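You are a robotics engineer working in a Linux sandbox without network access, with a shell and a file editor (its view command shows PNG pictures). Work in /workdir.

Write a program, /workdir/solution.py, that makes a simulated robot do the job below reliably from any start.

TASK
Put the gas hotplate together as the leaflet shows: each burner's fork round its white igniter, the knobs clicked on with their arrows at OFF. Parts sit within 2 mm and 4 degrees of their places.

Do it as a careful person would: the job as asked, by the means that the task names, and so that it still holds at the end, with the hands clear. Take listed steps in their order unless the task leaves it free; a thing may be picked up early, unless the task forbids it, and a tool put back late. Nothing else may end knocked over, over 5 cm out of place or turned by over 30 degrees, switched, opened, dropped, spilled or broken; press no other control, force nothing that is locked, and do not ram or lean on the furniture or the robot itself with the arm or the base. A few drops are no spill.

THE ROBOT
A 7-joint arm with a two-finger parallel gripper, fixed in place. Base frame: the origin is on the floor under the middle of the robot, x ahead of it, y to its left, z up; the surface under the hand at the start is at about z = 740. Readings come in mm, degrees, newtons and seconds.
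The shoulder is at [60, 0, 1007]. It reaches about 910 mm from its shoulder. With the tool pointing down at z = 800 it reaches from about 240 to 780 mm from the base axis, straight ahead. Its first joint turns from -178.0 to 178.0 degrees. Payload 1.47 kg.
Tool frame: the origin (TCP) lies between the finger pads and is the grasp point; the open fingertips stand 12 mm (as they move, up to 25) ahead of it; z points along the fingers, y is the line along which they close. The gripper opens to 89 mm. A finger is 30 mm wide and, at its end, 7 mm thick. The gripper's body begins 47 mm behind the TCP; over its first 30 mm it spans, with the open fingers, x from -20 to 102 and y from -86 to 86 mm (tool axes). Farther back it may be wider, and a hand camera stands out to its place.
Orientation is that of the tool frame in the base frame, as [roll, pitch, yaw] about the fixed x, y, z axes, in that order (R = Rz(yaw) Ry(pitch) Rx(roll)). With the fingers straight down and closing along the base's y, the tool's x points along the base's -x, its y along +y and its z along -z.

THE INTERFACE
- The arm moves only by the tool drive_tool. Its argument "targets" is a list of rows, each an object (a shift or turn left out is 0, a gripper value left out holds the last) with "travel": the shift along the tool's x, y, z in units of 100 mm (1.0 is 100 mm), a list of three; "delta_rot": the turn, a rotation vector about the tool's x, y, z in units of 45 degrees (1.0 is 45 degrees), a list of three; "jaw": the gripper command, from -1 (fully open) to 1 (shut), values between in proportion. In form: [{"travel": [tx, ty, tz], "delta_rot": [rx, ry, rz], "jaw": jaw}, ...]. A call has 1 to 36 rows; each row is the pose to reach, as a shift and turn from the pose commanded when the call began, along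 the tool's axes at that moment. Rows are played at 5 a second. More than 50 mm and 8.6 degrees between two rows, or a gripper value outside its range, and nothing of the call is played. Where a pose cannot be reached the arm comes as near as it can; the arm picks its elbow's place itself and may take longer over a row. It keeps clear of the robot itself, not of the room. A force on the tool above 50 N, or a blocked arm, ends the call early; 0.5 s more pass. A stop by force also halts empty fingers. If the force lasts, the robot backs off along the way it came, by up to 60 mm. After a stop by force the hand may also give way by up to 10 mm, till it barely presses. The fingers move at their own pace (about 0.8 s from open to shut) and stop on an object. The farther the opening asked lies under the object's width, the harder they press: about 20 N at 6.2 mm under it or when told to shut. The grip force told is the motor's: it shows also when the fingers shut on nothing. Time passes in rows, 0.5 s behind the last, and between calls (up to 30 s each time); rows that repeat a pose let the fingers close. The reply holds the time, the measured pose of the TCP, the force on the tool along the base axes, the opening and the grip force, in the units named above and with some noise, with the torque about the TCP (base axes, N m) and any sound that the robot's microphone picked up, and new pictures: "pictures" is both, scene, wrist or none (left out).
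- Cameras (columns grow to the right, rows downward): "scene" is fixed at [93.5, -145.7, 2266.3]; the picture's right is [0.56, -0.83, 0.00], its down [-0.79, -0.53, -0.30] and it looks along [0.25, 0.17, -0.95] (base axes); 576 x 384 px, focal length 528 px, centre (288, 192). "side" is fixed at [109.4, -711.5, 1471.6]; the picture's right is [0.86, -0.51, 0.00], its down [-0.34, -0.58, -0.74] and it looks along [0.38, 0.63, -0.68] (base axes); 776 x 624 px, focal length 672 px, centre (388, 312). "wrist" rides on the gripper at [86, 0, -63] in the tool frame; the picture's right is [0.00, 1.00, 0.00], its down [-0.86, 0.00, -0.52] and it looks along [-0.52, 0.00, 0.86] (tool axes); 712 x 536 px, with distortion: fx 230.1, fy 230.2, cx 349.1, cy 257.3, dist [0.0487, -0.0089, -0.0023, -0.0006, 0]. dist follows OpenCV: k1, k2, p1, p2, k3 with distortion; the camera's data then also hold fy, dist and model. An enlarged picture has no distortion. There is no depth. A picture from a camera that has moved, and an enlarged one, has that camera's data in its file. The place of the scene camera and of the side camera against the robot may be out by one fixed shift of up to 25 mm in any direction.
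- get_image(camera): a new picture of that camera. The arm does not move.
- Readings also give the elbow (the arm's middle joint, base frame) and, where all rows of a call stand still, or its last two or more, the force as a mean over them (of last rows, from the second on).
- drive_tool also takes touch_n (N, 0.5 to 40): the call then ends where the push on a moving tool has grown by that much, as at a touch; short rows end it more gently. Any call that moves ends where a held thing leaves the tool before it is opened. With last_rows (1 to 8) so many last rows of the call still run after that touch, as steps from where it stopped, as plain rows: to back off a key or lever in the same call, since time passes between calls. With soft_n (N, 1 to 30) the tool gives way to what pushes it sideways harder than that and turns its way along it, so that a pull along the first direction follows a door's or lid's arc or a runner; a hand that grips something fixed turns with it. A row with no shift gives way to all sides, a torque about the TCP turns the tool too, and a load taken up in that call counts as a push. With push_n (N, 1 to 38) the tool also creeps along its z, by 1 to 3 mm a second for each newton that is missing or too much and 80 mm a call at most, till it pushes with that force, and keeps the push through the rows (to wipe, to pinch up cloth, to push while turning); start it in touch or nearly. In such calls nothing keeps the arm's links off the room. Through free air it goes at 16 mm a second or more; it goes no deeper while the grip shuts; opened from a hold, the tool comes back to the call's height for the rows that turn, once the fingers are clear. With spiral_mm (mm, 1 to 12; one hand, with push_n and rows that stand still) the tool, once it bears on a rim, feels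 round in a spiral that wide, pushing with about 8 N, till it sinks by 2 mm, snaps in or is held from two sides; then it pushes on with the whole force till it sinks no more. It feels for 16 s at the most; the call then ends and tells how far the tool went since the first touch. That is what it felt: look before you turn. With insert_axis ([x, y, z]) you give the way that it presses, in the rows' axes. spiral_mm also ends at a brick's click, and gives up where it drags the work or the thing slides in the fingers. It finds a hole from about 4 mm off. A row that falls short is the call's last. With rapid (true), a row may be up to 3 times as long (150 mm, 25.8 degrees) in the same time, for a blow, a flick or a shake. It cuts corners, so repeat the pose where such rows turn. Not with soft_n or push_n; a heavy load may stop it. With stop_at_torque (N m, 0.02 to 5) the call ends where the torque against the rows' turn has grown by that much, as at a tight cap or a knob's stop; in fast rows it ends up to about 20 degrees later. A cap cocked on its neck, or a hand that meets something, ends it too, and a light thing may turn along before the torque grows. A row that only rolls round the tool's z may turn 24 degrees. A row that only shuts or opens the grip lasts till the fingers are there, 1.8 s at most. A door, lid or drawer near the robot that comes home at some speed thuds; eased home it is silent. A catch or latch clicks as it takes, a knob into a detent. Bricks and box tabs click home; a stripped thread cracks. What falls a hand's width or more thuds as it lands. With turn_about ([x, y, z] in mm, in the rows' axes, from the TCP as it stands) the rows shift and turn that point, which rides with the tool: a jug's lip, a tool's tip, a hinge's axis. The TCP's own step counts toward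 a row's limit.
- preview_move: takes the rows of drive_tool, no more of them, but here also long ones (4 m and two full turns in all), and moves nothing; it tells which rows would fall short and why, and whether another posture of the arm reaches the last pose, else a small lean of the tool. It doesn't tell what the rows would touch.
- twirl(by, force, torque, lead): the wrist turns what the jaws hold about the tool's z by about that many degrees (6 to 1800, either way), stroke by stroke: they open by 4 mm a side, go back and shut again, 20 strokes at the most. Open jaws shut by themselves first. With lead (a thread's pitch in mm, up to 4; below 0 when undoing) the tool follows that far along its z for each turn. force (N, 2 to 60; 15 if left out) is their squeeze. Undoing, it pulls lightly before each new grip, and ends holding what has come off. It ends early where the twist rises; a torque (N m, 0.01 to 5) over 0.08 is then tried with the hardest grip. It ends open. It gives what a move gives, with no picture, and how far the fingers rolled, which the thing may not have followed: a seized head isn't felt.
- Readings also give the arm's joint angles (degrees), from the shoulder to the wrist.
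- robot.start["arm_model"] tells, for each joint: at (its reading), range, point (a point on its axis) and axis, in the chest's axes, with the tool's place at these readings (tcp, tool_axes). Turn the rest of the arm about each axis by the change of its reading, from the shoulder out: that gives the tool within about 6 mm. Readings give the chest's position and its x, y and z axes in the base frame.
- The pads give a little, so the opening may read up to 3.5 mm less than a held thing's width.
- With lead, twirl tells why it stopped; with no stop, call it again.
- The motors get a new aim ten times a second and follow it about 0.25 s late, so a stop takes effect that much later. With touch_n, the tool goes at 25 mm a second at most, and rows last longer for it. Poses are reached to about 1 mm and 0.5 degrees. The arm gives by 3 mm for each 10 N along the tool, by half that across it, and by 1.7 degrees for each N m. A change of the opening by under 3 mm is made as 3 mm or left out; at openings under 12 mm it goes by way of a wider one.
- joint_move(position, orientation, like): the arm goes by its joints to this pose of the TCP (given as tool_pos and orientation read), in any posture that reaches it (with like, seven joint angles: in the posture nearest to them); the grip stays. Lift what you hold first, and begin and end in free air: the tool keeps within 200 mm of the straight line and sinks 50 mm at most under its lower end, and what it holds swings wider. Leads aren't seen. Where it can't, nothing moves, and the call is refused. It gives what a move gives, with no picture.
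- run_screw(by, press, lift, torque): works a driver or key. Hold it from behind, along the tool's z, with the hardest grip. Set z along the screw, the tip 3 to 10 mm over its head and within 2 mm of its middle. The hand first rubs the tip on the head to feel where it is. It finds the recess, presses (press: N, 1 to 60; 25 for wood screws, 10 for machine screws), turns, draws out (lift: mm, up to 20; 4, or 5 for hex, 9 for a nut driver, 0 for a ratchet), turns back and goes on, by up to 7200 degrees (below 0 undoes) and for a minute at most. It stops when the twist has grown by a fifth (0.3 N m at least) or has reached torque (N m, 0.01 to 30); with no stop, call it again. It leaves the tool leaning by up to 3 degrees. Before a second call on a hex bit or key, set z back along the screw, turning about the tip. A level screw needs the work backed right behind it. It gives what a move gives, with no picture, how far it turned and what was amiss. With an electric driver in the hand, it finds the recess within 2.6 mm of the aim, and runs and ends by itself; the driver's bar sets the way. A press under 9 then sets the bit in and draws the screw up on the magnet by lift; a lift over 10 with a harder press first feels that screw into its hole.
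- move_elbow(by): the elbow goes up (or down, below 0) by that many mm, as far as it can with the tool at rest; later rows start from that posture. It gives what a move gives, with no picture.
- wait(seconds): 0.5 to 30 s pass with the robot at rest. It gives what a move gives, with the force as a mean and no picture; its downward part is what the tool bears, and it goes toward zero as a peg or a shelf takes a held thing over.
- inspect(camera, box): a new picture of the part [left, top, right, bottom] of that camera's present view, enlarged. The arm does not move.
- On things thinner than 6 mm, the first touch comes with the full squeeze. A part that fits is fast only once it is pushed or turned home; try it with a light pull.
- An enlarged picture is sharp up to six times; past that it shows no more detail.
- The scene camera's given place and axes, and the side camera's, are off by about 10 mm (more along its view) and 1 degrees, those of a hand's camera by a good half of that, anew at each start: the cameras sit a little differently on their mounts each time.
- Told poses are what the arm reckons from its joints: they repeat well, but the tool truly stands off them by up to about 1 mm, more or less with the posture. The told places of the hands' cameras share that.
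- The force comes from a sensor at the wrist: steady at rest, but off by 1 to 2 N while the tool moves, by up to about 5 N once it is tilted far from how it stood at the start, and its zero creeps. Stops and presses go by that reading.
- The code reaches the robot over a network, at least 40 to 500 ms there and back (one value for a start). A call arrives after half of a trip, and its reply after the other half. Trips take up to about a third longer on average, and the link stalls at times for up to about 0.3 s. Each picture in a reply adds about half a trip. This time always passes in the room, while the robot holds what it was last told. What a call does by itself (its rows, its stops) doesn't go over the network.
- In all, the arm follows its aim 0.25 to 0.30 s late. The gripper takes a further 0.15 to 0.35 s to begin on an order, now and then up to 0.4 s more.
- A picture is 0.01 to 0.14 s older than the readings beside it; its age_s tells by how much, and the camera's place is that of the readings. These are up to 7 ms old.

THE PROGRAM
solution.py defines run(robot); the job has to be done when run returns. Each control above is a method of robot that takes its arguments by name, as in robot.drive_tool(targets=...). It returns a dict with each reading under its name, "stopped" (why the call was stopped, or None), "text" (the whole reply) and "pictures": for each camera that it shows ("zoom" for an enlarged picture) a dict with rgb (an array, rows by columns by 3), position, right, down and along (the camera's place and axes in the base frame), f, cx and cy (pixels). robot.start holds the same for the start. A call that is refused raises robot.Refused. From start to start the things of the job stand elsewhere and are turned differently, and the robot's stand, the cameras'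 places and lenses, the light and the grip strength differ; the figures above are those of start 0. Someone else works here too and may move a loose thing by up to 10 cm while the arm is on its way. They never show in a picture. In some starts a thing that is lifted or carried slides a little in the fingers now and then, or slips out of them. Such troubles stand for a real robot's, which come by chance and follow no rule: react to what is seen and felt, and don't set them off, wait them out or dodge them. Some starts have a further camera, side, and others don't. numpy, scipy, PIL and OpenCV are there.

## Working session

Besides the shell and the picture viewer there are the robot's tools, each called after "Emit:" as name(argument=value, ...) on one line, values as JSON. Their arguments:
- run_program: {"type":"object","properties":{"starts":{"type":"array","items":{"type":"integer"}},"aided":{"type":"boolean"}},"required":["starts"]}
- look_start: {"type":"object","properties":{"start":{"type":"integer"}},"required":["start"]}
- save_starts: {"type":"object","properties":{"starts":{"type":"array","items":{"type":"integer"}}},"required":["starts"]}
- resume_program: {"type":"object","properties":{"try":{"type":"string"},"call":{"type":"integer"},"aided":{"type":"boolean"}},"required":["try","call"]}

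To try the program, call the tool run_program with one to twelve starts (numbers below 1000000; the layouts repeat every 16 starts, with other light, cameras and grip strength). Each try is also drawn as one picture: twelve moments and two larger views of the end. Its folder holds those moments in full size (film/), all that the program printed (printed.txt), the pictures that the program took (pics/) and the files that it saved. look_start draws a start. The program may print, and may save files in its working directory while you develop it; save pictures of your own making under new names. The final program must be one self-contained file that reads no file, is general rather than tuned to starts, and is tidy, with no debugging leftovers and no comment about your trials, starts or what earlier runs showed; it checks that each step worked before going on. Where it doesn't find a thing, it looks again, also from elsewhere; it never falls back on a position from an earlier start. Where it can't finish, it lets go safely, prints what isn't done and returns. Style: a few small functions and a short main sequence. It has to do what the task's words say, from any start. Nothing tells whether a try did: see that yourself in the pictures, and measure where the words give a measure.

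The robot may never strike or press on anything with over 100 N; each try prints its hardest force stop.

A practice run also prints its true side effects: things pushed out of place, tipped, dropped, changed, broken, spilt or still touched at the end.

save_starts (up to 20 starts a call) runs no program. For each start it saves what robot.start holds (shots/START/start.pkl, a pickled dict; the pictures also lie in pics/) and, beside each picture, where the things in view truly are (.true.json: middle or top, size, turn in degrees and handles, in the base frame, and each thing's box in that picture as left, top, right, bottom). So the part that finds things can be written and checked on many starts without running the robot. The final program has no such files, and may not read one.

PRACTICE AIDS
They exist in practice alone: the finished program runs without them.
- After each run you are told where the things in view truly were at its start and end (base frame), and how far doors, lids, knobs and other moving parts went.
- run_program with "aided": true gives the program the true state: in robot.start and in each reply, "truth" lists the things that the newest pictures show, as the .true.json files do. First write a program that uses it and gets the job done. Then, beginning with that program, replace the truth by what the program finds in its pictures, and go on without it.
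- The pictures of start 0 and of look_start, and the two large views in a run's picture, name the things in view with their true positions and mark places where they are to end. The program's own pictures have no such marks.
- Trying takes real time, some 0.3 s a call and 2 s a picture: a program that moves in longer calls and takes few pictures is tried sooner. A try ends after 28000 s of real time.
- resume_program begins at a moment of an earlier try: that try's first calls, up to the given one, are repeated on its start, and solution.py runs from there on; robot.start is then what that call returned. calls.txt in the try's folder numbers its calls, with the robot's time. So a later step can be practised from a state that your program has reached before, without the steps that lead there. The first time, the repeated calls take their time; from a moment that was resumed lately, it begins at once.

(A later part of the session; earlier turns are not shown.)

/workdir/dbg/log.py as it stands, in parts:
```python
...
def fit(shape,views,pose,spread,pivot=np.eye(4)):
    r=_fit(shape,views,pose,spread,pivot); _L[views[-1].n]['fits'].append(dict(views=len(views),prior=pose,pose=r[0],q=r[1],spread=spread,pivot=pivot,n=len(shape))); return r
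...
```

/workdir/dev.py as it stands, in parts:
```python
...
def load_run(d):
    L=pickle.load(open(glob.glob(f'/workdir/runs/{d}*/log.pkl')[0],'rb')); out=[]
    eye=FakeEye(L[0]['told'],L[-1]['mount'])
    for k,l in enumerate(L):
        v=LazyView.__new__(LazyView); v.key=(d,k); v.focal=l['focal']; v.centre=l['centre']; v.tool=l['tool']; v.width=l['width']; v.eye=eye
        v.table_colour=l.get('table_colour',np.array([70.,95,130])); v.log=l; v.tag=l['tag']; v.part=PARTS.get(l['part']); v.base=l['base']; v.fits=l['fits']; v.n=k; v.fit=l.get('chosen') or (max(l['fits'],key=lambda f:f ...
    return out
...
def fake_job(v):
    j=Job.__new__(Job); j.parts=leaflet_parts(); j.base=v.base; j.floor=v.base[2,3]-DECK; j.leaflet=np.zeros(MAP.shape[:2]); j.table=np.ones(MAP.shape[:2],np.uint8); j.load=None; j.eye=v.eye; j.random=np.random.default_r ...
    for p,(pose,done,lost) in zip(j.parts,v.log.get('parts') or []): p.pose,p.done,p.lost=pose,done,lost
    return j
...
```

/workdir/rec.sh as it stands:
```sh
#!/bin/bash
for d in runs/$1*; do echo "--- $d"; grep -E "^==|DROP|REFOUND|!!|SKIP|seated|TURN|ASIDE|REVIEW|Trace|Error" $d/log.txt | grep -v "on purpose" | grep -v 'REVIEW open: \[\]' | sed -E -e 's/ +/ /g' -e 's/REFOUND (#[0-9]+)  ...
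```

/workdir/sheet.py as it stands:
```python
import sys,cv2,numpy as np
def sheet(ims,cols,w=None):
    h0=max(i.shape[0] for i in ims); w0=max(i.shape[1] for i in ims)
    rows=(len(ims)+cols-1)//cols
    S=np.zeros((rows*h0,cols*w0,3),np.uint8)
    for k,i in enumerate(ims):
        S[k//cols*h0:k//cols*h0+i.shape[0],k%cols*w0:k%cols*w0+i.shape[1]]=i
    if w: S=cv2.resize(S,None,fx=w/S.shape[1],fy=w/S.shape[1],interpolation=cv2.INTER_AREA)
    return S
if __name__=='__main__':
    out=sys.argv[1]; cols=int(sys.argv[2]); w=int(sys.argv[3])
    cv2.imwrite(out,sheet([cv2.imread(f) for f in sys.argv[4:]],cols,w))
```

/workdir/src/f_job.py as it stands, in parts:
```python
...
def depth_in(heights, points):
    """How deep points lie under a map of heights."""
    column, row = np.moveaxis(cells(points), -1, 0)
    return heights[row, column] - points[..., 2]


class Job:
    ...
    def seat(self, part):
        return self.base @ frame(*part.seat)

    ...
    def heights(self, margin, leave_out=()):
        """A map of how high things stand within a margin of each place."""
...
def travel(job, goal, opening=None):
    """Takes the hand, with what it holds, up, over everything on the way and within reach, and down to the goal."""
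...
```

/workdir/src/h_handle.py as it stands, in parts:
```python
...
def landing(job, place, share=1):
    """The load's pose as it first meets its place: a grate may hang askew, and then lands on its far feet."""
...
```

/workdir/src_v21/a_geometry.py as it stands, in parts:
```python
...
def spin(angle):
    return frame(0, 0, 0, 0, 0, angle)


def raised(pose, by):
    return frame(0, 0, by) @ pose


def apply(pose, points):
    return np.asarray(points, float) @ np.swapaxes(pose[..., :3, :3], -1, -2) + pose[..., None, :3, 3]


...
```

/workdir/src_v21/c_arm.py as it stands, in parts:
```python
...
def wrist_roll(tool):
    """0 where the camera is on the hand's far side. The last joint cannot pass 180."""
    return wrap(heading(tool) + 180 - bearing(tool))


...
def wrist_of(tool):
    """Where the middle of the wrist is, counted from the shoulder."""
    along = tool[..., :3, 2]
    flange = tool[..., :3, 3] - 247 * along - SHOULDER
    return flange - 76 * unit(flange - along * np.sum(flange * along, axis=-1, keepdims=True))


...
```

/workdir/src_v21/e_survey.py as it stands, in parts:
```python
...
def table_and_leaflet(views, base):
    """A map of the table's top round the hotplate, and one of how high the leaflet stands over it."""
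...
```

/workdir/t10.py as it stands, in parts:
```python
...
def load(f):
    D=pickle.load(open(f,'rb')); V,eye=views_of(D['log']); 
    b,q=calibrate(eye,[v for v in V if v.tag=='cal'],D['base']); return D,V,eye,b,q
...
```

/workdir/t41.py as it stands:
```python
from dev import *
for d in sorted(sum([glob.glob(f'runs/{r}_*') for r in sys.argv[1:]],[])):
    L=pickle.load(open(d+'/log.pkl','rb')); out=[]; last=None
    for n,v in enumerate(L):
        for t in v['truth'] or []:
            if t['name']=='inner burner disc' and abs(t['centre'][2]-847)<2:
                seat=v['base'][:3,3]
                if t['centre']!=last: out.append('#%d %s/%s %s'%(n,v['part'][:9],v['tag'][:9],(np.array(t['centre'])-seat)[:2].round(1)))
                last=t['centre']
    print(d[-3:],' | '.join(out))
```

Emit:
run_program(starts=[224,225,226,227,228,229,230,231], aided=true)

```text
start 224: the program ran to its end; ended at 1104 s after 486 calls; force stops 0; side effects: none; picture: runs/023_start224/film.png
truly, at the start (base frame, mm): hotplate base middle [426.0, 122.0, 789.0], turned 88.0 degrees; large drip ring middle [411.0, 509.0, 747.0], turned 97.0 degrees; large burner body middle [750.0, 301.0, 756.0], turned 108.0 degrees; large flame ring middle [680.0, 170.0, 748.0], turned -90.0 degrees; black ring cap middle [742.0, 43.0, 747.0], turned -101.0 degrees; inner flame crown middle [274.0, 681.0, 750.0], turned -152.0 degrees; inner burner disc middle [365.0, 654.0, 747.0], turned 168.0 degrees; large grate middle [637.0, 587.0, 774.0], turned -175.0 degrees; small drip ring middle [372.0, -210.0, 747.0], turned -86.0 degrees; small burner body middle [797.0, -256.0, 755.0], turned 107.0 degrees; small flame ring middle [655.0, -87.0, 748.0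], turned 162.0 degrees; small burner disc middle [637.0, -418.0, 747.0], turned 25.0 degrees; small grate middle [599.0, -252.0, 774.0], turned -91.0 degrees; red gas knob middle [332.0, -419.0, 754.0], turned 69.0 degrees; red gas knob middle [371.0, -328.0, 754.0], turned -137.0 degrees; red gas knob middle [463.0, -330.0, 754.0], turned 150.0 degrees
truly, at the end (base frame, mm): hotplate base middle [426.0, 122.0, 789.0], turned 88.0 degrees; large drip ring middle [394.0, 14.0, 807.0], turned 32.0 degrees; large burner body middle [400.0, 13.0, 822.0], turned 88.0 degrees; large flame ring middle [395.0, 13.0, 834.0], turned -102.0 degrees; black ring cap middle [394.0, 14.0, 843.0], turned -112.0 degrees; inner flame crown middle [394.0, 13.0, 836.0], turned 135.0 degrees; inner burner disc middle [394.0, 13.0, 847.0], turned 105.0 degrees; large grate middle [394.0, 13.0, 834.0], turned 88.0 degrees; small drip ring middle [402.0, 248.0, 807.0], turned -18.0 degrees; small burner body middle [408.0, 248.0, 821.0], turned 88.0 degrees; small flame ring middle [403.0, 249.0, 834.0], turned -150.0 degrees; small burner disc middle [403.0, 249.0, 843.0], turned 102.0 degrees; small grate middle [403.0, 249.0, 834.0], turned -92.0 degrees; red gas knob middle [553.0, 243.0, 817.0], turned 88.0 degrees; red gas knob middle [544.0, -42.0, 817.0], turned 88.0 degrees; red gas knob middle [547.0, 58.0, 817.0], turned 88.0 degrees
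Trying again: the fingers did not close on the large drip ring
The hotplate is put together.

start 225: the program ran to its end; ended at 1043 s after 466 calls; force stops 0; side effects: none; picture: runs/023_start225/film.png
truly, at the start (base frame, mm): hotplate base middle [428.0, 54.0, 789.0], turned -89.0 degrees; large drip ring middle [409.0, 417.0, 747.0], turned -94.0 degrees; large burner body middle [698.0, 254.0, 756.0], turned -77.0 degrees; large flame ring middle [723.0, 119.0, 748.0], turned -89.0 degrees; black ring cap middle [734.0, -19.0, 747.0], turned -3.0 degrees; inner flame crown middle [432.0, 553.0, 750.0], turned -74.0 degrees; inner burner disc middle [316.0, 598.0, 747.0], turned 27.0 degrees; large grate middle [700.0, 552.0, 774.0], turned -155.0 degrees; small drip ring middle [337.0, -276.0, 747.0], turned -91.0 degrees; small burner body middle [712.0, -134.0, 755.0], turned -66.0 degrees; small flame ring middle [715.0, -294.0, 748.0], turned -69.0 degrees; small burner disc middle [789.0, -393.0, 747.0], turned -169.0 degrees; small grate middle [539.0, -299.0, 774.0], turned -104.0 degrees; red gas knob middle [338.0, -448.0, 754.0], turned 173.0 degrees; red gas knob middle [476.0, -533.0, 754.0], turned 39.0 degrees; red gas knob middle [399.0, -471.0, 754.0], turned 15.0 degrees
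truly, at the end (base frame, mm): hotplate base middle [428.0, 54.0, 789.0], turned -89.0 degrees; large drip ring middle [455.0, 164.0, 807.0], turned -123.0 degrees; large burner body middle [449.0, 164.0, 822.0], turned -89.0 degrees; large flame ring middle [455.0, 164.0, 834.0], turned -78.0 degrees; black ring cap middle [455.0, 164.0, 843.0], turned 26.0 degrees; inner flame crown middle [455.0, 165.0, 836.0], turned -114.0 degrees; inner burner disc middle [455.0, 165.0, 847.0], turned -22.0 degrees; large grate middle [456.0, 165.0, 834.0], turned -179.0 degrees; small drip ring middle [457.0, -71.0, 807.0], turned -62.0 degrees; small burner body middle [452.0, -71.0, 821.0], turned -90.0 degrees; small flame ring middle [457.0, -71.0, 834.0], turned -59.0 degrees; small burner disc middle [458.0, -70.0, 843.0], turned -178.0 degrees; small grate middle [458.0, -71.0, 834.0], turned -89.0 degrees; red gas knob middle [303.0, 212.0, 817.0], turned -89.0 degrees; red gas knob middle [306.0, -73.0, 817.0], turned -89.0 degrees; red gas knob middle [304.0, 112.0, 817.0], turned -89.0 degrees
The hotplate is put together.

start 226: the program ran to its end; ended at 1061 s after 476 calls; force stops 0; side effects: none; picture: runs/023_start226/film.png
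truly, at the start (base frame, mm): hotplate base middle [419.0, 110.0, 789.0], turned -89.0 degrees; large drip ring middle [457.0, 499.0, 747.0], turned -109.0 degrees; large burner body middle [706.0, 320.0, 756.0], turned -87.0 degrees; large flame ring middle [676.0, 198.0, 748.0], turned -98.0 degrees; black ring cap middle [686.0, -33.0, 747.0], turned -158.0 degrees; inner flame crown middle [408.0, 671.0, 750.0], turned -67.0 degrees; inner burner disc middle [301.0, 614.0, 747.0], turned -25.0 degrees; large grate middle [737.0, 534.0, 774.0], turned -121.0 degrees; small drip ring middle [348.0, -218.0, 747.0], turned -81.0 degrees; small burner body middle [723.0, -167.0, 755.0], turned -175.0 degrees; small flame ring middle [727.0, -333.0, 748.0], turned 114.0 degrees; small burner disc middle [515.0, -421.0, 747.0], turned 78.0 degrees; small grate middle [570.0, -232.0, 774.0], turned -87.0 degrees; red gas knob middle [311.0, -341.0, 754.0], turned -103.0 degrees; red gas knob middle [418.0, -437.0, 754.0], turned 29.0 degrees; red gas knob middle [429.0, -347.0, 754.0], turned 104.0 degrees
truly, at the end (base frame, mm): hotplate base middle [419.0, 110.0, 789.0], turned -89.0 degrees; large drip ring middle [443.0, 221.0, 807.0], turned -127.0 degrees; large burner body middle [438.0, 221.0, 822.0], turned -88.0 degrees; large flame ring middle [443.0, 221.0, 834.0], turned -86.0 degrees; black ring cap middle [443.0, 222.0, 843.0], turned -126.0 degrees; inner flame crown middle [444.0, 221.0, 836.0], turned -116.0 degrees; inner burner disc middle [445.0, 222.0, 847.0], turned -63.0 degrees; large grate middle [444.0, 222.0, 834.0], turned -179.0 degrees; small drip ring middle [449.0, -14.0, 807.0], turned -41.0 degrees; small burner body middle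 [444.0, -15.0, 821.0], turned -88.0 degrees; small flame ring middle [450.0, -14.0, 834.0], turned 166.0 degrees; small burner disc middle [450.0, -14.0, 843.0], turned 119.0 degrees; small grate middle [450.0, -14.0, 834.0], turned -89.0 degrees; red gas knob middle [294.0, 167.0, 817.0], turned -89.0 degrees; red gas knob middle [298.0, -18.0, 817.0], turned -89.0 degrees; red gas knob middle [292.0, 267.0, 817.0], turned -89.0 degrees
The hotplate is put together.

start 227: the program ran to its end; ended at 1039 s after 457 calls; force stops 0; side effects: none; picture: runs/023_start227/film.png
truly, at the start (base frame, mm): hotplate base middle [436.0, 80.0, 789.0], turned -91.0 degrees; large drip ring middle [375.0, 462.0, 747.0], turned -120.0 degrees; large burner body middle [699.0, 301.0, 756.0], turned -67.0 degrees; large flame ring middle [687.0, 102.0, 748.0], turned -89.0 degrees; black ring cap middle [695.0, -30.0, 747.0], turned -85.0 degrees; inner flame crown middle [431.0, 628.0, 750.0], turned 170.0 degrees; inner burner disc middle [304.0, 662.0, 747.0], turned 22.0 degrees; large grate middle [648.0, 533.0, 774.0], turned -65.0 degrees; small drip ring middle [445.0, -269.0, 747.0], turned -91.0 degrees; small burner body middle [652.0, -290.0, 755.0], turned -97.0 degrees; small flame ring middle [751.0, -386.0, 748.0], turned 16.0 degrees; small burner disc middle [807.0, -119.0, 747.0], turned 161.0 degrees; small grate middle [589.0, -460.0, 774.0], turned -98.0 degrees; red gas knob middle [348.0, -395.0, 754.0], turned 71.0 degrees; red gas knob middle [356.0, -485.0, 754.0], turned 45.0 degrees; red gas knob middle [439.0, -383.0, 754.0], turned -42.0 degrees
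truly, at the end (base frame, mm): hotplate base middle [436.0, 80.0, 789.0], turned -91.0 degrees; large drip ring middle [465.0, 189.0, 807.0], turned -141.0 degrees; large burner body middle [459.0, 190.0, 822.0], turned -92.0 degrees; large flame ring middle [465.0, 190.0, 834.0], turned -70.0 degrees; black ring cap middle [465.0, 190.0, 843.0], turned -56.0 degrees; inner flame crown middle [465.0, 190.0, 836.0], turned 138.0 degrees; inner burner disc middle [465.0, 190.0, 847.0], turned -19.0 degrees; large grate middle [466.0, 190.0, 834.0], turned -91.0 degrees; small drip ring middle [461.0, -45.0, 807.0], turned -62.0 degrees; small burner body middle [456.0, -45.0, 821.0], turned -90.0 degrees; small flame ring middle [462.0, -45.0, 834.0], turned 65.0 degrees; small burner disc middle [461.0, -46.0, 843.0], turned 149.0 degrees; small grate middle [462.0, -46.0, 834.0], turned -91.0 degrees; red gas knob middle [313.0, 142.0, 817.0], turned -91.0 degrees; red gas knob middle [310.0, -43.0, 817.0], turned -91.0 degrees; red gas knob middle [315.0, 242.0, 817.0], turned -91.0 degrees
The hotplate is put together.

start 228: the program ran to its end; ended at 976 s after 455 calls; force stops 0; side effects: none; picture: runs/023_start228/film.png
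truly, at the start (base frame, mm): hotplate base middle [439.0, 85.0, 789.0], turned -91.0 degrees; large drip ring middle [378.0, 445.0, 747.0], turned -77.0 degrees; large burner body middle [694.0, 253.0, 756.0], turned -65.0 degrees; large flame ring middle [701.0, 114.0, 748.0], turned -87.0 degrees; black ring cap middle [720.0, -60.0, 747.0], turned 88.0 degrees; inner flame crown middle [422.0, 663.0, 750.0], turned 89.0 degrees; inner burner disc middle [393.0, 590.0, 747.0], turned -91.0 degrees; large grate middle [672.0, 486.0, 774.0], turned -133.0 degrees; small drip ring middle [364.0, -250.0, 747.0], turned -108.0 degrees; small burner body middle [722.0, -280.0, 755.0], turned -34.0 degrees; small flame ring middle [804.0, -185.0, 748.0], turned -61.0 degrees; small burner disc middle [710.0, -411.0, 747.0], turned -5.0 degrees; small grate middle [558.0, -265.0, 774.0], turned -97.0 degrees; red gas knob middle [350.0, -389.0, 754.0], turned -178.0 degrees; red gas knob middle [377.0, -516.0, 754.0], turned 49.0 degrees; red gas knob middle [456.0, -444.0, 754.0], turned -26.0 degrees
truly, at the end (base frame, mm): hotplate base middle [440.0, 85.0, 789.0], turned -91.0 degrees; large drip ring middle [468.0, 194.0, 807.0], turned -97.0 degrees; large burner body middle [462.0, 195.0, 822.0], turned -91.0 degrees; large flame ring middle [468.0, 194.0, 834.0], turned -77.0 degrees; black ring cap middle [468.0, 194.0, 843.0], turned 118.0 degrees; inner flame crown middle [468.0, 195.0, 836.0], turned 39.0 degrees; inner burner disc middle [468.0, 196.0, 847.0], turned -120.0 degrees; large grate middle [468.0, 195.0, 834.0], turned 179.0 degrees; small drip ring middle [466.0, -40.0, 807.0], turned -69.0 degrees; small burner body middle [460.0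, -40.0, 821.0], turned -91.0 degrees; small flame ring middle [467.0, -41.0, 834.0], turned -90.0 degrees; small burner disc middle [467.0, -41.0, 843.0], turned -15.0 degrees; small grate middle [467.0, -40.0, 834.0], turned -90.0 degrees; red gas knob middle [315.0, -39.0, 817.0], turned -90.0 degrees; red gas knob middle [317.0, 146.0, 817.0], turned -91.0 degrees; red gas knob middle [318.0, 246.0, 817.0], turned -91.0 degrees
The hotplate is put together.

start 229: the program ran to its end; ended at 1748 s after 723 calls; force stops 1, the hardest at 50 N; side effects: none; picture: runs/023_start229/film.png
truly, at the start (base frame, mm): hotplate base middle [418.0, 79.0, 789.0], turned -92.0 degrees; large drip ring middle [365.0, 453.0, 747.0], turned 178.0 degrees; large burner body middle [699.0, 203.0, 756.0], turned -169.0 degrees; large flame ring middle [696.0, 52.0, 748.0], turned -100.0 degrees; black ring cap middle [718.0, -73.0, 747.0], turned -179.0 degrees; inner flame crown middle [451.0, 594.0, 750.0], turned 125.0 degrees; inner burner disc middle [328.0, 622.0, 747.0], turned -24.0 degrees; large grate middle [630.0, 487.0, 774.0], turned 118.0 degrees; small drip ring middle [382.0, -284.0, 747.0], turned -22.0 degrees; small burner body middle [847.0, -240.0, 755.0], turned 153.0 degrees; small flame ring middle [771.0, -371.0, 748.0], turned 70.0 degrees; small burner disc middle [638.0, -205.0, 747.0], turned 98.0 degrees; small grate middle [602.0, -396.0, 774.0], turned 57.0 degrees; red gas knob middle [309.0, -459.0, 754.0], turned 91.0 degrees; red gas knob middle [421.0, -513.0, 754.0], turned -165.0 degrees; red gas knob middle [372.0, -428.0, 754.0], turned 56.0 degrees
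truly, at the end (base frame, mm): hotplate base middle [418.0, 79.0, 789.0], turned -92.0 degrees; large drip ring middle [449.0, 188.0, 807.0], turned 146.0 degrees; large burner body middle [443.0, 188.0, 822.0], turned -92.0 degrees; large flame ring middle [449.0, 189.0, 834.0], turned -82.0 degrees; black ring cap middle [448.0, 188.0, 843.0], turned -151.0 degrees; inner flame crown middle [450.0, 189.0, 836.0], turned 93.0 degrees; inner burner disc middle [449.0, 190.0, 847.0], turned -66.0 degrees; large grate middle [449.0, 189.0, 834.0], turned 88.0 degrees; small drip ring middle [442.0, -46.0, 807.0], turned 24.0 degrees; small burner body middle [437.0, -46.0, 821.0], turned -90.0 degrees; small flame ring middle [442.0, -46.0, 834.0], turned 60.0 degrees; small burner disc middle [442.0, -46.0, 843.0], turned 110.0 degrees; small grate middle [442.0, -47.0, 834.0], turned 89.0 degrees; red gas knob middle [291.0, -42.0, 817.0], turned -92.0 degrees; red gas knob middle [296.0, 143.0, 817.0], turned -91.0 degrees; red gas knob middle [299.0, 242.0, 817.0], turned -91.0 degrees
Trying again: the arm did not get to its goal: stopped in row 5: the held thing left the tool; the commanded pose is now the measured one
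Trying again: the arm did not get to its goal: stopped in row 19: the force on the tool passed its limit at 50 N (the readings are from after the stop); the commanded pose is now the measured one
Trying again: the small grate is not where it should be
The hotplate is put together.

start 230: the program ran to its end; ended at 1019 s after 439 calls; force stops 0; side effects: none; picture: runs/023_start230/film.png
truly, at the start (base frame, mm): hotplate base middle [425.0, 22.0, 789.0], turned -88.0 degrees; large drip ring middle [360.0, 376.0, 747.0], turned -91.0 degrees; large burner body middle [724.0, 208.0, 756.0], turned 118.0 degrees; large flame ring middle [669.0, 71.0, 748.0], turned -91.0 degrees; black ring cap middle [725.0, -76.0, 747.0], turned -125.0 degrees; inner flame crown middle [535.0, 560.0, 750.0], turned 15.0 degrees; inner burner disc middle [384.0, 575.0, 747.0], turned 157.0 degrees; large grate middle [634.0, 406.0, 774.0], turned -175.0 degrees; small drip ring middle [328.0, -322.0, 747.0], turned -102.0 degrees; small burner body middle [677.0, -252.0, 755.0], turned -111.0 degrees; small flame ring middle [458.0, -306.0, 748.0], turned -13.0 degrees; small burner disc middle [823.0, -329.0, 747.0], turned -126.0 degrees; small grate middle [614.0, -469.0, 774.0], turned -1.0 degrees; red gas knob middle [364.0, -458.0, 754.0], turned -37.0 degrees; red gas knob middle [385.0, -525.0, 754.0], turned -46.0 degrees; red gas knob middle [451.0, -439.0, 754.0], turned -115.0 degrees
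truly, at the end (base frame, mm): hotplate base middle [425.0, 22.0, 789.0], turned -88.0 degrees; large drip ring middle [450.0, 133.0, 807.0], turned -119.0 degrees; large burner body middle [443.0, 133.0, 822.0], turned -88.0 degrees; large flame ring middle [450.0, 134.0, 834.0], turned -79.0 degrees; black ring cap middle [450.0, 134.0, 843.0], turned -103.0 degrees; inner flame crown middle [450.0, 134.0, 836.0], turned 5.0 degrees; inner burner disc middle [449.0, 135.0, 847.0], turned 119.0 degrees; large grate middle [449.0, 133.0, 834.0], turned -178.0 degrees; small drip ring middle [455.0, -101.0, 807.0], turned -72.0 degrees; small burner body middle [450.0, -102.0, 821.0], turned -88.0 degrees; small flame ring middle [456.0, -102.0, 834.0], turned 8.0 degrees; small burner disc middle [455.0, -101.0, 843.0], turned -165.0 degrees; small grate middle [457.0, -102.0, 834.0], turned 2.0 degrees; red gas knob middle [300.0, 79.0, 817.0], turned -88.0 degrees; red gas knob middle [305.0, -106.0, 817.0], turned -89.0 degrees; red gas knob middle [297.0, 179.0, 817.0], turned -88.0 degrees
The hotplate is put together.

start 231: the program ran to its end; ended at 978 s after 472 calls; force stops 0; side effects: none; picture: runs/023_start231/film.png
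truly, at the start (base frame, mm): hotplate base middle [445.0, 70.0, 789.0], turned -90.0 degrees; large drip ring middle [387.0, 418.0, 747.0], turned -88.0 degrees; large burner body middle [719.0, 216.0, 756.0], turned -72.0 degrees; large flame ring middle [715.0, 71.0, 748.0], turned -176.0 degrees; black ring cap middle [745.0, -53.0, 747.0], turned -86.0 degrees; inner flame crown middle [323.0, 631.0, 750.0], turned 63.0 degrees; inner burner disc middle [437.0, 578.0, 747.0], turned -140.0 degrees; large grate middle [679.0, 541.0, 774.0], turned 68.0 degrees; small drip ring middle [360.0, -275.0, 747.0], turned -1.0 degrees; small burner body middle [712.0, -168.0, 755.0], turned 96.0 degrees; small flame ring middle [856.0, -231.0, 748.0], turned -48.0 degrees; small burner disc middle [720.0, -312.0, 747.0], turned 151.0 degrees; small grate middle [562.0, -332.0, 774.0], turned -84.0 degrees; red gas knob middle [436.0, -524.0, 754.0], turned 40.0 degrees; red gas knob middle [351.0, -467.0, 754.0], turned 25.0 degrees; red gas knob middle [498.0, -508.0, 754.0], turned -31.0 degrees
truly, at the end (base frame, mm): hotplate base middle [445.0, 70.0, 789.0], turned -90.0 degrees; large drip ring middle [473.0, 180.0, 807.0], turned -118.0 degrees; large burner body middle [467.0, 180.0, 822.0], turned -90.0 degrees; large flame ring middle [473.0, 180.0, 834.0], turned -156.0 degrees; black ring cap middle [473.0, 180.0, 843.0], turned -77.0 degrees; inner flame crown middle [473.0, 180.0, 836.0], turned 10.0 degrees; inner burner disc middle [473.0, 179.0, 847.0], turned -180.0 degrees; large grate middle [474.0, 181.0, 834.0], turned 0.0 degrees; small drip ring middle [474.0, -54.0, 807.0], turned 29.0 degrees; small burner body middle [467.0, -55.0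, 821.0], turned -91.0 degrees; small flame ring middle [474.0, -55.0, 834.0], turned 12.0 degrees; small burner disc middle [474.0, -55.0, 843.0], turned 171.0 degrees; small grate middle [474.0, -55.0, 834.0], turned -90.0 degrees; red gas knob middle [322.0, -55.0, 817.0], turned -90.0 degrees; red gas knob middle [322.0, 230.0, 817.0], turned -90.0 degrees; red gas knob middle [322.0, 130.0, 817.0], turned -90.0 degrees
The hotplate is put together.
```

```bash
cd /workdir; export OMP_NUM_THREADS=1 OPENBLAS_NUM_THREADS=1; ./rec.sh 023 900; python t41.py 023; n=$(grep -n "passed its limit" runs/023_start229/log.txt | head -1 | cut -d: -f1); sed -n "$((n-14)),$((n+12))p" runs/023_start229/log.txt | sed -E 's/ +/ /g; s/ G [0-9.]+//; s/ t [0-9.]+$//; s/the commanded.*//' | cut -c1-210
```

```text
--- runs/023_start224

 large drip ring!! pick_up the fingers did not close on ring F#27(348,504,740) [0.4 0.4 0.2] tilt 0/0 R[large drip ring] OK
--- runs/023_start225

--- runs/023_start226

 small drip ring BAD [-0.5 0.7 -2.6 1.2 -1.1 -0. ] OK
--- runs/023_start227

--- runs/023_start228

--- runs/023_start229

 small burner body!! travel @ 5 slip F#49(847,-231,739) [-1.5 0.2 -0.8] tilt 0/0 R[large drip ring, small burner body]
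 small burner body BAD [-0.8 1.5 1.5 0. 0.2 -1.3] OK
 large grate BAD [-1.6 -0.1 0.2 -0. 0.2 -0. ] OK
 small grate!! travel @ 19: the force on the tool passed its limit at 50 N (the readings are from after the stop) A tool 0 roll -39 part lean 0 drop -0 F#165(648,-305,739) [-1. 1.2 -0.5] tilt 0/0 R[small grate]!! best_fit is not where it should be A tool 0 roll 14 part lean 0 drop -0 F#208(601,-397,739) [-0.8 0.8 -0.5] tilt 0/0 R[small grate] OK
--- runs/023_start230

--- runs/023_start231

 inner burner disc BAD [ 1.2 0.8 -0.7 0.3 -0.2 -0. ] OK
224 #76 inner bur/put_on [-0.   0.9] | #82 black rin/put_on [-0.  -0.1]
225 #59 inner bur/put_on [1.1 0.4]
226 #66 inner bur/put_on [1.1 1.7] | #72 black rin/put_on [2.1 1.7]
227 #59 inner bur/put_on [0.3 0.6]
228 #59 inner bur/put_on [0.8 0.4] | #65 black rin/put_on [-0.2  1.4]
229 #98 inner bur/put_on [ 1.2 -0.4] | #104 black rin/put_on [1.2 1.6]
230 #59 inner bur/put_on [-0.7 -0.1] | #65 black rin/put_on [-0.7  1.9]
231 #59 inner bur/put_on [ 1.4 -0.4] | #64 inner bur/put_on [ 0.4 -1.4]
 . travel 19 89 ok [448.5, 163.5, 962.4] e [ 0.3 -0. -0.3] F [-0.4, 1.3, -0.7] w 88.8 J [ 7 -9 15 127 3 61 -71]
 . travel 14 89 ok [425.2, 177.1, 962.4] e [-0.1 -0.5 -0.3] F [-0.2, 0.7, -0.8] w 88.8 J [ -1 -13 25 130 6 62 -5]
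 . travel 14 89 ok [428.5, 204.6, 962.5] e [ 0.1 0.3 -0.2] F [-0.4, 0.9, -0.8] w 88.8 J [ -6 -10 33 127 6 62 63]
 fit put_on #147 q0.74 s2 d[-0.4 -0. 0.2 -0. 0.2 -0.3] ERR [-1.5 -0.5 -0.3] tilt 0/0 yaw -0.1 [447.4 188.4 799.9]
 seated True [-0.4 -0. 0.2 -0. 0.2 -0.3]
== small grate
 plan tilt 0 roll 2 -> 6 cost 0 {'lifted': True}
 . travel 27 17 ok [563.7, -370.2, 877.2] e [-0.7 -0.2 -0.2] F [-0.5, 1.0, -0.9] w 16.8 J [-38 35 2 84 -1 62 -2]
 fit measure #148 q0.87 s3 d[ 0.3 -1.6 -0.1 0. 0. 1.2] ERR [-0.6 1.3 -0.6] tilt 0/0 yaw 0.2 [ 601.4 -394.7 739.6]
 . pick_up 2 None ok [565.3, -371.6, 841.0] e [ 0. -0.2 -0.3] F [-0.3, 1.1, -1.1] w 16.8 J [-38 38 2 85 -1 58 -3]
 . pick_up 8 {'touch_n': 5} None ok [565.2, -371.2, 817.6] e [-0.1 0.2 0.3] F [-0.4, 1.2, -0.8] w 16.8 J [-38 40 2 86 -1 55 -3]
 . pick_up 3 0 ok [565.4, -371.2, 817.8] e [0.1 0.1 0.4] F [-0.5, 1.5, -0.7] w 6.8 J [-38 39 2 86 -1 54 -3]
 . lift_clear 5 None ok [564.5, -371.0, 862.2] e [-0.8 0.3 -0.3] F [-0.1, 0.6, -6.1] w 6.8 J [-38 36 2 84 -1 60 -3]
 fit measure_load #149 q0.86 s4 d[ 0.3 -0.3 0. 0.2 0. 0.3] ERR [-0.6 1.5 -1.6] tilt 0/0 yaw -0.2 [ 600.2 -394.4 783.6]
 . travel 19 None NO [394.6, -55.6, 931.8] e [ -3.1 -10.6 20.6] F [-2.2, -3.8, -3.1] w 6.8 J [-25 -25 17 147 5 56 -9] @ 19: the force on the tool passed its limit at 50 N (the readings are from after the stop)
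!! travel the arm did not get to its goal: stopped in row 19: the force on the tool passed its limit at 50 N (the readings are from after the stop); 
 ASIDE [ 629.6 -278.9 818.2] tool 0 roll -39 part lean 0 drop -0
 . travel 17 None ok [633.1, -275.3, 915.8] e [ 3.5 3.6 -2.4] F [0.0, 1.1, -5.8] w 6.8 J [-31 36 7 76 -4 69 40]
 elbow [245.9, -103.0, 1214.8] [245.9, -103.0, 1214.8] [-31. 36. 7. 76. -4. 69. 40.] None [ 2.5 2.8 -1.6]
 . put_down 8 None ok [633.8, -274.6, 834.8] e [3.3 3.4 1.2] F [-0.3, 1.8, -1.3] w 6.8 J [-30 40 6 83 -4 57 41]
 . put_down 7 {'touch_n': 4} None ok [633.1, -275.1, 815.8] e [ 1.8 2. -0.1] F [-0.7, 2.1, -1.3] w 6.8 J [-31 41 8 84 -6 55 42]
 . let_go 3 14 ok [632.7, -275.1, 815.7] e [ 0.9 1.5 -0.2] F [0.0, 1.0, -0.8] w 14.4 J [-31 41 8 83 -6 55 42]
 . let_go 8 None ok [632.7, -276.0, 875.1] e [ 1.2 0.7 -0.8] F [-0.2, 1.1, -0.9] w 14.4 J [-32 37 8 80 -4 63 41]
 . travel 16 None ok [439.1, -183.5, 1066.8] e [ 1. -0.6 -0.2] F [-0.1, 0.9, -0.8] w 14.4 J [-34 -12 7 113 2 78 37]
 untwist [-19. -12. -6. 113. -1. 79. 1.] None
 . travel 19 89 ok [410.6, 189.8, 968.8] e [ 2.8 0.1 -0.9] F [-0.2, 0.9, -0.6] w 88.4 J [ -2 -15 28 131 8 63 54]
 . travel 17 89 ok [401.5, -45.1, 969.4] e [ 1. 0.1 -0.8] F [0.3, 1.2, -0.5] w 88.4 J [ 1 -25 -8 140 -3 64 -57]
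```

```bash
cd /workdir; n=$(grep -n "REFOUND #165" runs/023_start229/log.txt | head -1 | cut -d: -f1); sed -n "$((n+1)),\$p" runs/023_start229/log.txt | grep -vE "travel.* 89 ok|fit review" | sed -E 's/ +/ /g; s/ G [0-9.]+//; s/ t [0-9.]+$//; s/the commanded.*//' | cut -c1-210 | head -50; grep -n "passed" -B3 -A3 runs/023_start229/calls.txt | cut -c1-400 | head -20; ls runs/023_start229 runs/023_start229/film; tail -3 runs/023_start229/calls.txt | cut -c1-300
```

```text
 REVIEW open: ['small grate']
 plan tilt 0 roll -39 -> 6 cost 1 {'lifted': True}
 . travel 17 17 ok [629.0, -267.4, 877.1] e [-0.4 -0.3 -0.3] F [0.2, 1.1, -0.5] w 17.2 J [-36 37 15 82 -10 63 45]
 fit measure #190 q0.88 s3 d[-0.2 0.5 0.1 0. -0. -0. ] ERR [-1.4 0.8 -0.5] tilt 0/0 yaw -0.4 [ 647.6 -306.2 739.7]
 . pick_up 2 None ok [629.2, -267.5, 840.5] e [ 0.2 -0. -0.9] F [0.5, 1.1, -0.7] w 17.2 J [-36 39 14 84 -11 59 45]
 . pick_up 8 {'touch_n': 5} None ok [629.2, -267.3, 817.1] e [ 0.2 0.2 -0.3] F [0.5, 1.2, -0.6] w 17.2 J [-36 40 14 86 -11 55 46]
 . pick_up 3 0 ok [629.3, -267.1, 817.0] e [ 0.2 0.3 -0.4] F [0.2, 1.1, -0.4] w 6.8 J [-36 41 14 86 -11 55 45]
 . lift_clear 5 None ok [629.1, -266.7, 861.3] e [-0. 0.7 -1. ] F [0.5, 1.3, -6.5] w 6.8 J [-35 37 14 83 -10 61 45]
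 fit measure_load #191 q0.86 s4 d[-0. -0.5 -0.2 0.2 -0.1 0.2] ERR [-0.5 1.3 -1.2] tilt 0/0 yaw -0.6 [ 647.4 -305.6 784. ]
 . travel 18 None ok [396.5, -50.4, 917.7] e [-1. -5.4 8. ] F [-8.1, -10.2, 10.0] w 8.4 J [-34 -25 24 148 12 55 -16]
!! best_fit the small grate is not where it should be
 ASIDE [ 576.5 -389.4 817.9] tool 0 roll 14 part lean 0 drop -0
 . travel 19 None ok [577.2, -388.2, 914.5] e [ 0.7 1.2 -3.4] F [0.3, 1.2, -6.0] w 6.4 J [-45 39 12 71 -8 71 -10]
 elbow [227.0, -150.1, 1203.0] [227.0, -150.1, 1203.0] [-45. 39. 12. 71. -8. 71. -10.] None [ 0.6 1. -2.4]
 . put_down 8 None ok [577.4, -387.4, 831.6] e [ 0.8 1.7 -1.4] F [0.3, 0.7, -3.9] w 6.4 J [-45 43 11 78 -9 60 -10]
 . put_down 6 {'touch_n': 4} None ok [577.7, -387.6, 813.8] e [ 0.9 1.1 -0.9] F [-0.5, 1.3, -1.7] w 6.4 J [-44 44 11 79 -9 57 -10]
 . let_go 3 14 ok [577.8, -387.6, 812.8] e [ 0.7 0.8 -1.7] F [0.6, 1.3, -0.9] w 14.0 J [-44 45 11 78 -9 58 -10]
 . let_go 8 None ok [577.6, -387.8, 873.3] e [ 0.5 0.6 -1.2] F [0.5, 1.2, -0.8] w 14.0 J [-44 41 11 75 -8 65 -10]
 . travel 16 None ok [397.0, -252.4, 1067.0] e [ 1.1 -0.2 0. ] F [0.5, 1.1, -0.8] w 14.0 J [-48 -11 10 112 2 79 -16]
 untwist [-45. -12. 7. 113. 1. 79. -1.] None
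 hotplate [447.7 188.6 799.7 -0.1 -0.1 -91.6] [('0.58', array([-0. , 0.2, 0.2])), ('0.57', array([-0. , 0.2, 0.2]))]
 cand #208 [ 601.1 -397.1 739.6] r 0.99 ERR [-0.8 0.8 -0.6] tilt 0/0 yaw -0.7
 REFOUND #208 [ 601.2 -397.2 739.7] ERR [-0.8 0.8 -0.5] tilt 0/0 yaw -0.7
 REVIEW open: ['small grate']
 plan tilt 0 roll 14 -> 6 cost 5 {'lifted': True}
 . travel 19 17 ok [561.3, -380.9, 877.5] e [-0.2 -0.3 0.1] F [0.0, 1.5, -1.0] w 17.6 J [-55 38 24 81 -16 64 -5]
 fit measure #233 q0.87 s3 d[ 0. -0.2 0.1 0. -0. 0. ] ERR [-0.6 0.8 -0.4] tilt 0/0 yaw -0.7 [ 601.4 -397.2 739.8]
 . pick_up 2 None ok [560.9, -380.6, 840.9] e [-0.8 0. -0.6] F [-0.3, 1.5, -1.2] w 17.6 J [-54 40 23 84 -17 59 -5]
 . pick_up 8 {'touch_n': 5} None ok [561.7, -381.2, 817.2] e [-0. -0.6 -0.3] F [0.1, 1.3, -1.0] w 17.6 J [-54 42 22 84 -18 57 -4]
 . pick_up 3 0 ok [561.8, -380.9, 817.1] e [ 0.1 -0.1 -0.3] F [0.1, 1.2, -1.0] w 6.8 J [-54 42 22 85 -18 56 -4]
 . lift_clear 5 None ok [561.0, -381.1, 862.1] e [-0.7 -0.3 -0.2] F [-0.3, 0.9, -6.5] w 6.8 J [-55 40 25 82 -18 63 -4]
 fit measure_load #234 q0.85 s4 d[ 0.4 0.2 0. 0.1 -0. 0.2] ERR [-0.6 0.1 -0.9] tilt 1/0 yaw -0.0 [ 600.1 -397.7 784.3]
 . travel 19 None ok [397.9, -44.8, 909.7] e [-0.6 0.1 -1. ] F [-0.2, 1.7, -6.1] w 6.8 J [-48 -27 39 147 19 56 -22]
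 fit measure_load #235 q0.84 s4 d[-0. 0. -0. -0. -0.2 0. ] ERR [-0.4 0.7 -0.4] tilt 1/1 yaw -0.5 [440.2 -46.6 831.8]
 . carry_to 2 None ok [398.2, -45.0, 897.2] e [-0.4 -0.1 0.4] F [-0.3, 1.6, -6.4] w 6.8 J [-48 -25 40 148 19 54 -22]
 . carry_to 12 {'touch_n': 4} None NO [397.5, -44.9, 877.6] e [-0.3 0. 4.1] F [0.6, 1.4, -5.5] w 6.8 J [-48 -23 40 150 20 49 -21] @ 12 TOUCH
 down [-0. 0.3 0.1 -0. -0. -0.1]
 . let_go 3 14 ok [398.0, -44.9, 877.4] e [ 0.5 0. -0.2] F [-0.1, 1.5, -1.0] w 13.6 J [-48 -23 40 150 19 49 -21]
 . let_go 8 None ok [397.8, -44.6, 937.5] e [ 0.3 0.1 -0.1] F [0.1, 1.5, -1.3] w 13.6 J [-46 -29 36 144 19 61 -22]
 fit put_on #236 q0.84 s2 d[ 0.1 0.2 -0.2 0.2 -0.2 -0.1] ERR [-1. 0.8 -0.2] tilt 0/0 yaw -0.7 [440.9 -46.2 800. ]
 fit put_on #239 q0.79 s2 d[ 0.2 0.4 -0.3 0.2 -0.2 -0. ] ERR [-1.2 0.9 -0.3] tilt 0/0 yaw -0.6 [440.7 -46.1 799.9]
 seated True [ 0.2 0.4 -0.3 0.2 -0.2 -0. ]
== red gas knob
 fit measure_turn #240 q0.88 s4 d[ -1.4 -1.6 -0. -0. -0. -39.6] ERR [-0.3 0.8 -0.7] tilt 0/0 yaw 0.4 [ 371.7 -427.2 739.7]
 plan tilt 0 roll 20 -> 133 cost 11 {'lifted': True}
 . travel 8 22 ok [371.6, -426.6, 839.8] e [-0.1 0.6 0.2] F [0.1, 1.6, -0.8] w 22.0 J [-67 21 14 113 -6 47 -16]
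 fit measure #241 q0.85 s3 d[ 0.3 0.4 -0. -0. 0. -0.9] ERR [-0.5 1.3 -0.8] tilt 0/0 yaw -0.5 [ 371.5 -426.7 739.6]
 . pick_up 2 None ok [371.5, -426.6, 803.8] e [-0. 0.1 0.2] F [0.0, 1.5, -0.7] w 22.0 J [-66 24 13 114 -8 42 -14]
 . pick_up 9 {'touch_n': 5} None ok [371.4, -426.8, 779.7] e [-0.1 -0.1 0.1] F [-0.3, 1.5, -0.8] w 22.0 J [-65 27 12 115 -8 39 -13]
 . pick_up 3 0 ok [371.4, -426.6, 779.5] e [-0.1 0.1 -0.1] F [-0.2, 1.7, -0.7] w 12.0 J [-65 27 12 115 -8 39 -13]
runs/023_start229:
calls.txt
film
film.png
log.pkl
log.txt
pics
printed.txt
solution.py

runs/023_start229/film:
00_0s.png
01_48s.png
02_118s.png
03_169s.png
04_237s.png
05_413s.png
06_579s.png
07_888s.png
08_1043s.png
09_1224s.png
10_1508s.png
11_1748s.png
721 1743.1 s inspect
722 1745.9 s drive_tool
723 1748.1 s drive_tool
```

```bash
cd /workdir; python - <<'E'
import pickle,cv2,numpy as np
L=pickle.load(open('runs/023_start229/log.pkl','rb'))
ims=[cv2.resize(cv2.imdecode(L[n]['jpg'],1)[...,::-1],(500,376)) for n in (191,192,235)]
for n in (191,192,235): print([t for t in L[n]['truth'] if t['name']=='small grate'],L[n]['time'],[round(f['q'],2) for f in L[n]['fits']])
cv2.imwrite('v/a.png',np.hstack(ims))
E
```

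```text
[{'name': 'small grate', 'centre': [648.0, -307.0, 819.0], 'size': [166.0, 166.0, 68.0], 'yaw': 26.0, 'tilt': 0, 'foot_top_z': [784.0, 853.0]}] None [np.float32(0.86), np.float32(0.86), np.float32(0.86)]
[{'name': 'small grate', 'centre': [410.0, -57.0, 885.0], 'size': [166.0, 166.0, 68.0], 'yaw': 88.0, 'tilt': 34, 'foot_top_z': [801.0, 970.0]}] None [np.float32(0.21), np.float32(0.22), np.float32(0.25)]
[{'name': 'small grate', 'centre': [441.0, -47.0, 866.0], 'size': [166.0, 166.0, 68.0], 'yaw': 89.0, 'tilt': 1, 'foot_top_z': [831.0, 902.0]}] None [np.float32(0.84), np.float32(0.84), np.float32(0.84)]
```

View /workdir/v/a.png

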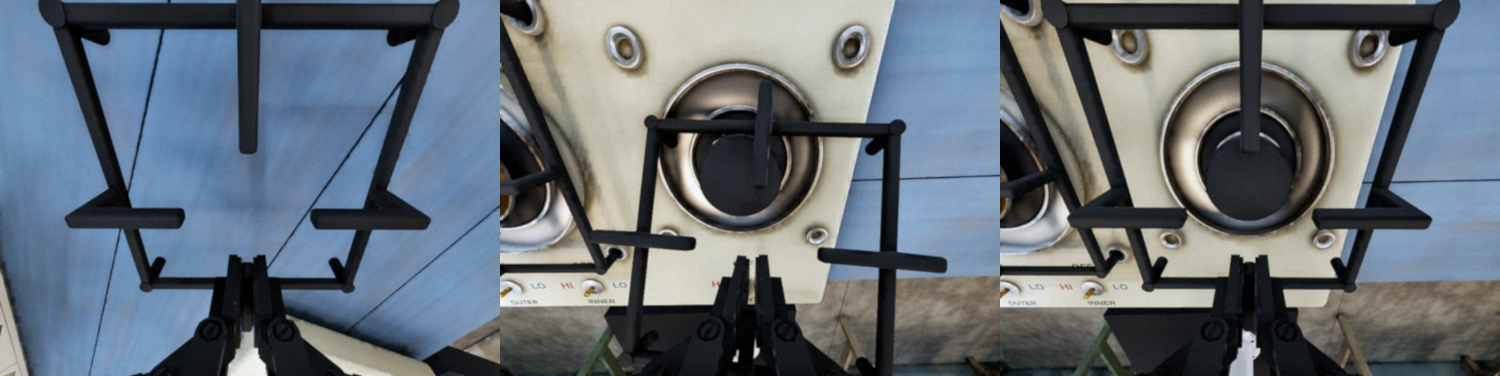

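```bash
cd /workdir; for d in runs/019_* runs/021_* runs/022_* runs/023_*; do [ -f $d/log.txt ] || continue; echo -n "${d: -3} "; awk '/^== (large|small) grate/{f=1; printf " |%s", substr($2,1,1)} /^== (red|inner|black|large [dbf]|small [dbf])/{f=0} f&&/pick_up 3 /{match($0,/ G [0-9.]+/); printf " G%s", substr($0,RSTART+3,RLENGTH-3)} f&&/fit measure_load/{match($0,/tilt [0-9]+\/[0-9]+/); s=substr($0,RSTART+5,RLENGTH-5); sub(/.*\//,"",s); printf " %s",s} f&&/\. travel .* w [0-9]\./{printf " >"} f&&/!!/{printf " !"}' $d/log.txt; echo; done
```

```text
102 
103 
200  |l G27.4 0 > 1 |s G27.1 0 > 0 |l G27.2 1 >
201  |l G26.0 G26.5 0 > 1 |s G25.6 0 > 0
202  |l G27.8 G28.1 0 > 0 |s G0.1 G27.8 0 > 0
203  |l G28.1 0 > 2 |s G27.5 0 > 0
204  |l G27.7 G28.0 0 > 0 |s G28.0 0 > 0
205  |l G22.8 G23.1 0 > 1 |s G22.5 0 > 0
206  |l G28.5 G27.8 0 > 1 |s G27.8 0 > 0
207  |l G27.7 0 > 0 |s G27.9 0 > 0
208  |l G0.1 G28.4 G0.0 G28.0 0 > 0 |s G28.0 0 > 3
209  |l G28.1 G27.9 0 > 0 |s G28.2 0 > 0
210  |l G27.1 G26.8 3 > 12 |s G27.1 0 > 0
211  |l G27.4 G28.2 0 > 0 |s G27.5 0 > 0
212  |l G28.0 G28.2 0 > 0 |s G27.5 0 > 1
213  |l ! G28.2 G27.6 0 > 1 |s G27.7 0 > 0
214  |l G27.5 1 > 4 |s G28.1 0 > 1
215  |l G21.9 G22.0 16 > ! G22.0 21 55 55 > 55 21 37 42 > 48 20 35 36 > 37 |s G22.2 1 > 1
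216  |l G19.9 8 > 9 |s G20.1 0 > 0
217  |l G28.2 G27.0 1 > 3 |s G27.0 0 > 0
218  |l G23.0 G22.6 9 > 9 |s G22.7 0 > 0 2 > 2
219  |l G27.8 0 > 0 |s G27.6 0 > 0
220  |l G24.8 G24.7 ! G24.9 8 > 9 |s G24.6 0 > 0
221  |l G23.4 G23.6 14 > 33 23 > 23 |s G23.9 0 > 1
222  |l G27.5 G27.9 0 > 1 |s G27.8 0 > 0
223  |l G25.8 2 > 7 |s G26.4 0 > 0
224  |l G28.2 G27.3 0 > 0 |s G28.7 0 > 0
225  |l G27.8 G27.6 1 > 2 |s G27.5 0 > 0
226  |l G27.9 G28.1 0 > 0 |s G27.4 0 > 1
227  |l G28.0 G27.6 0 > 0 |s G28.0 0 > 0
228  |l G27.9 G27.9 0 > 0 |s G27.9 0 > 0
229  |l G28.3 G28.0 2 > 4 G27.7 |s G27.5 0 > ! > G28.5 0 > ! > G27.4 0 > 1
230  |l G28.1 0 > 1 |s G28.0 0 > 0
231  |l G27.9 G27.7 0 > 1 |s G28.5 0 > 0
```

```bash
cd /workdir; export OMP_NUM_THREADS=1 OPENBLAS_NUM_THREADS=1; grep -n "def fake_job" -A14 dev.py; cat > t42.py <<'E'
from dev import *
V=load_run('023_start229')
for n in (149,191,234):
    v=V[n]; j=fake_job(v); j.table,j.leaflet=table_and_leaflet(V[:5],V[-1].base); part=j.parts[11]
    j.load=part; j.held=inv(v.tool)@v.fit['pose']
    class A(Arm):
        def __init__(s): s.aim=s.pose=v.tool; s.width=6.8; s.reply={'joint angles':[0]*6+[-wrist_roll(v.tool)]}
        def follow(s,poses,o=None): s.rows=np.array(poses); return True
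    j.arm=A()
    place=min((j.seat(part)@spin(a) for a in range(0,360,90)),key=lambda p:abs(wrist_roll(p@inv(j.held))-6))
    travel(j,raised(landing(j,place),part.entry+16)@inv(j.held))
    R=j.arm.rows; H=j.heights(2,[part])
    print(n); print(np.c_[R[:,:3,3],wrist_roll(R),-depth_in(H,apply(R@j.held,part.points)).max(axis=1),norm(wrist_of(R),axis=1)].round(0)[[*range(0,len(R))]].astype(int).tolist())
    pickle.dump(R,open(f'rows{n}.pkl','wb'))
E
python t42.py; grep -n "passed its limit" runs/023_start229/log.txt | head -1 | grep -o "t [0-9.]*$"; grep "lift_clear" runs/023_start229/log.txt | grep -o "t [0-9.]*$"
```

```text
47:def fake_job(v):
48-    j=Job.__new__(Job); j.parts=leaflet_parts(); j.base=v.base; j.floor=v.base[2,3]-DECK; j.leaflet=np.zeros(MAP.shape[:2]); j.table=np.ones(MAP.shape[:2],np.uint8); j.load=None; j.eye=v.eye; j.random=np.random.default_rng(0)
49-    for p,(pose,done,lost) in zip(j.parts,v.log.get('parts') or []): p.pose,p.done,p.lost=pose,done,lost
50-    return j
51-def true_of(v,name,near):
52-    t=[t for t in v.log['truth'] or [] if t['name']==name]
53-    return min(t,key=lambda t:norm(near[:2]-t['centre'][:2])) if t else None
149
[[564, -371, 862, 3, 43, 560], [564, -371, 862, 3, 43, 560], [553, -348, 866, 5, 47, 538], [541, -324, 869, 6, 50, 516], [529, -301, 873, 7, 54, 495], [517, -278, 902, 7, 83, 481], [505, -255, 905, 8, 86, 461], [493, -231, 923, 9, 45, 447], [481, -208, 951, 9, 74, 439], [469, -185, 955, 9, 68, 422], [457, -161, 959, 9, 31, 406], [445, -138, 959, 9, 33, 389], [434, -115, 958, 9, 33, 373], [422, -92, 958, 8, 56, 358], [410, -68, 937, 7, 58, 332], [398, -45, 933, 6, 54, 317], [398, -45, 911, 6, 32, 306], [398, -45, 911, 6, 32, 306], [398, -45, 911, 6, 32, 306]]
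191
[[629, -267, 861, -39, 44, 562], [629, -267, 861, -39, 44, 562], [610, -248, 865, -35, 48, 538], [590, -230, 871, -30, 54, 515], [571, -211, 900, -26, 83, 498], [552, -193, 904, -22, 53, 475], [533, -174, 914, -18, 38, 455], [513, -156, 924, -14, 47, 435], [494, -137, 950, -10, 59, 424], [475, -119, 954, -6, 28, 405], [455, -100, 958, -3, 32, 387], [436, -82, 958, 0, 57, 367], [417, -63, 958, 3, 80, 348], [397, -45, 937, 6, 59, 318], [397, -45, 923, 6, 46, 311], [397, -45, 910, 6, 32, 304], [397, -45, 910, 6, 32, 304], [397, -45, 910, 6, 32, 304]]
234
[[561, -381, 862, 14, 44, 565], [561, -381, 862, 14, 44, 565], [549, -357, 866, 15, 47, 542], [538, -333, 869, 15, 51, 520], [526, -309, 873, 15, 54, 498], [515, -285, 901, 15, 83, 483], [503, -261, 904, 15, 86, 463], [491, -237, 915, 15, 38, 446], [480, -213, 922, 15, 45, 429], [468, -189, 951, 14, 60, 421], [457, -165, 954, 14, 69, 405], [445, -141, 958, 13, 31, 390], [433, -117, 958, 11, 33, 374], [422, -93, 958, 10, 55, 359], [410, -69, 936, 8, 58, 334], [399, -45, 933, 6, 55, 319], [399, -45, 911, 6, 32, 307], [399, -45, 911, 6, 32, 307], [399, -45, 911, 6, 32, 307]]
t 969.3
t 78.2
t 126.5
t 876.1
t 963.6
t 1161.7
t 1363.1
```

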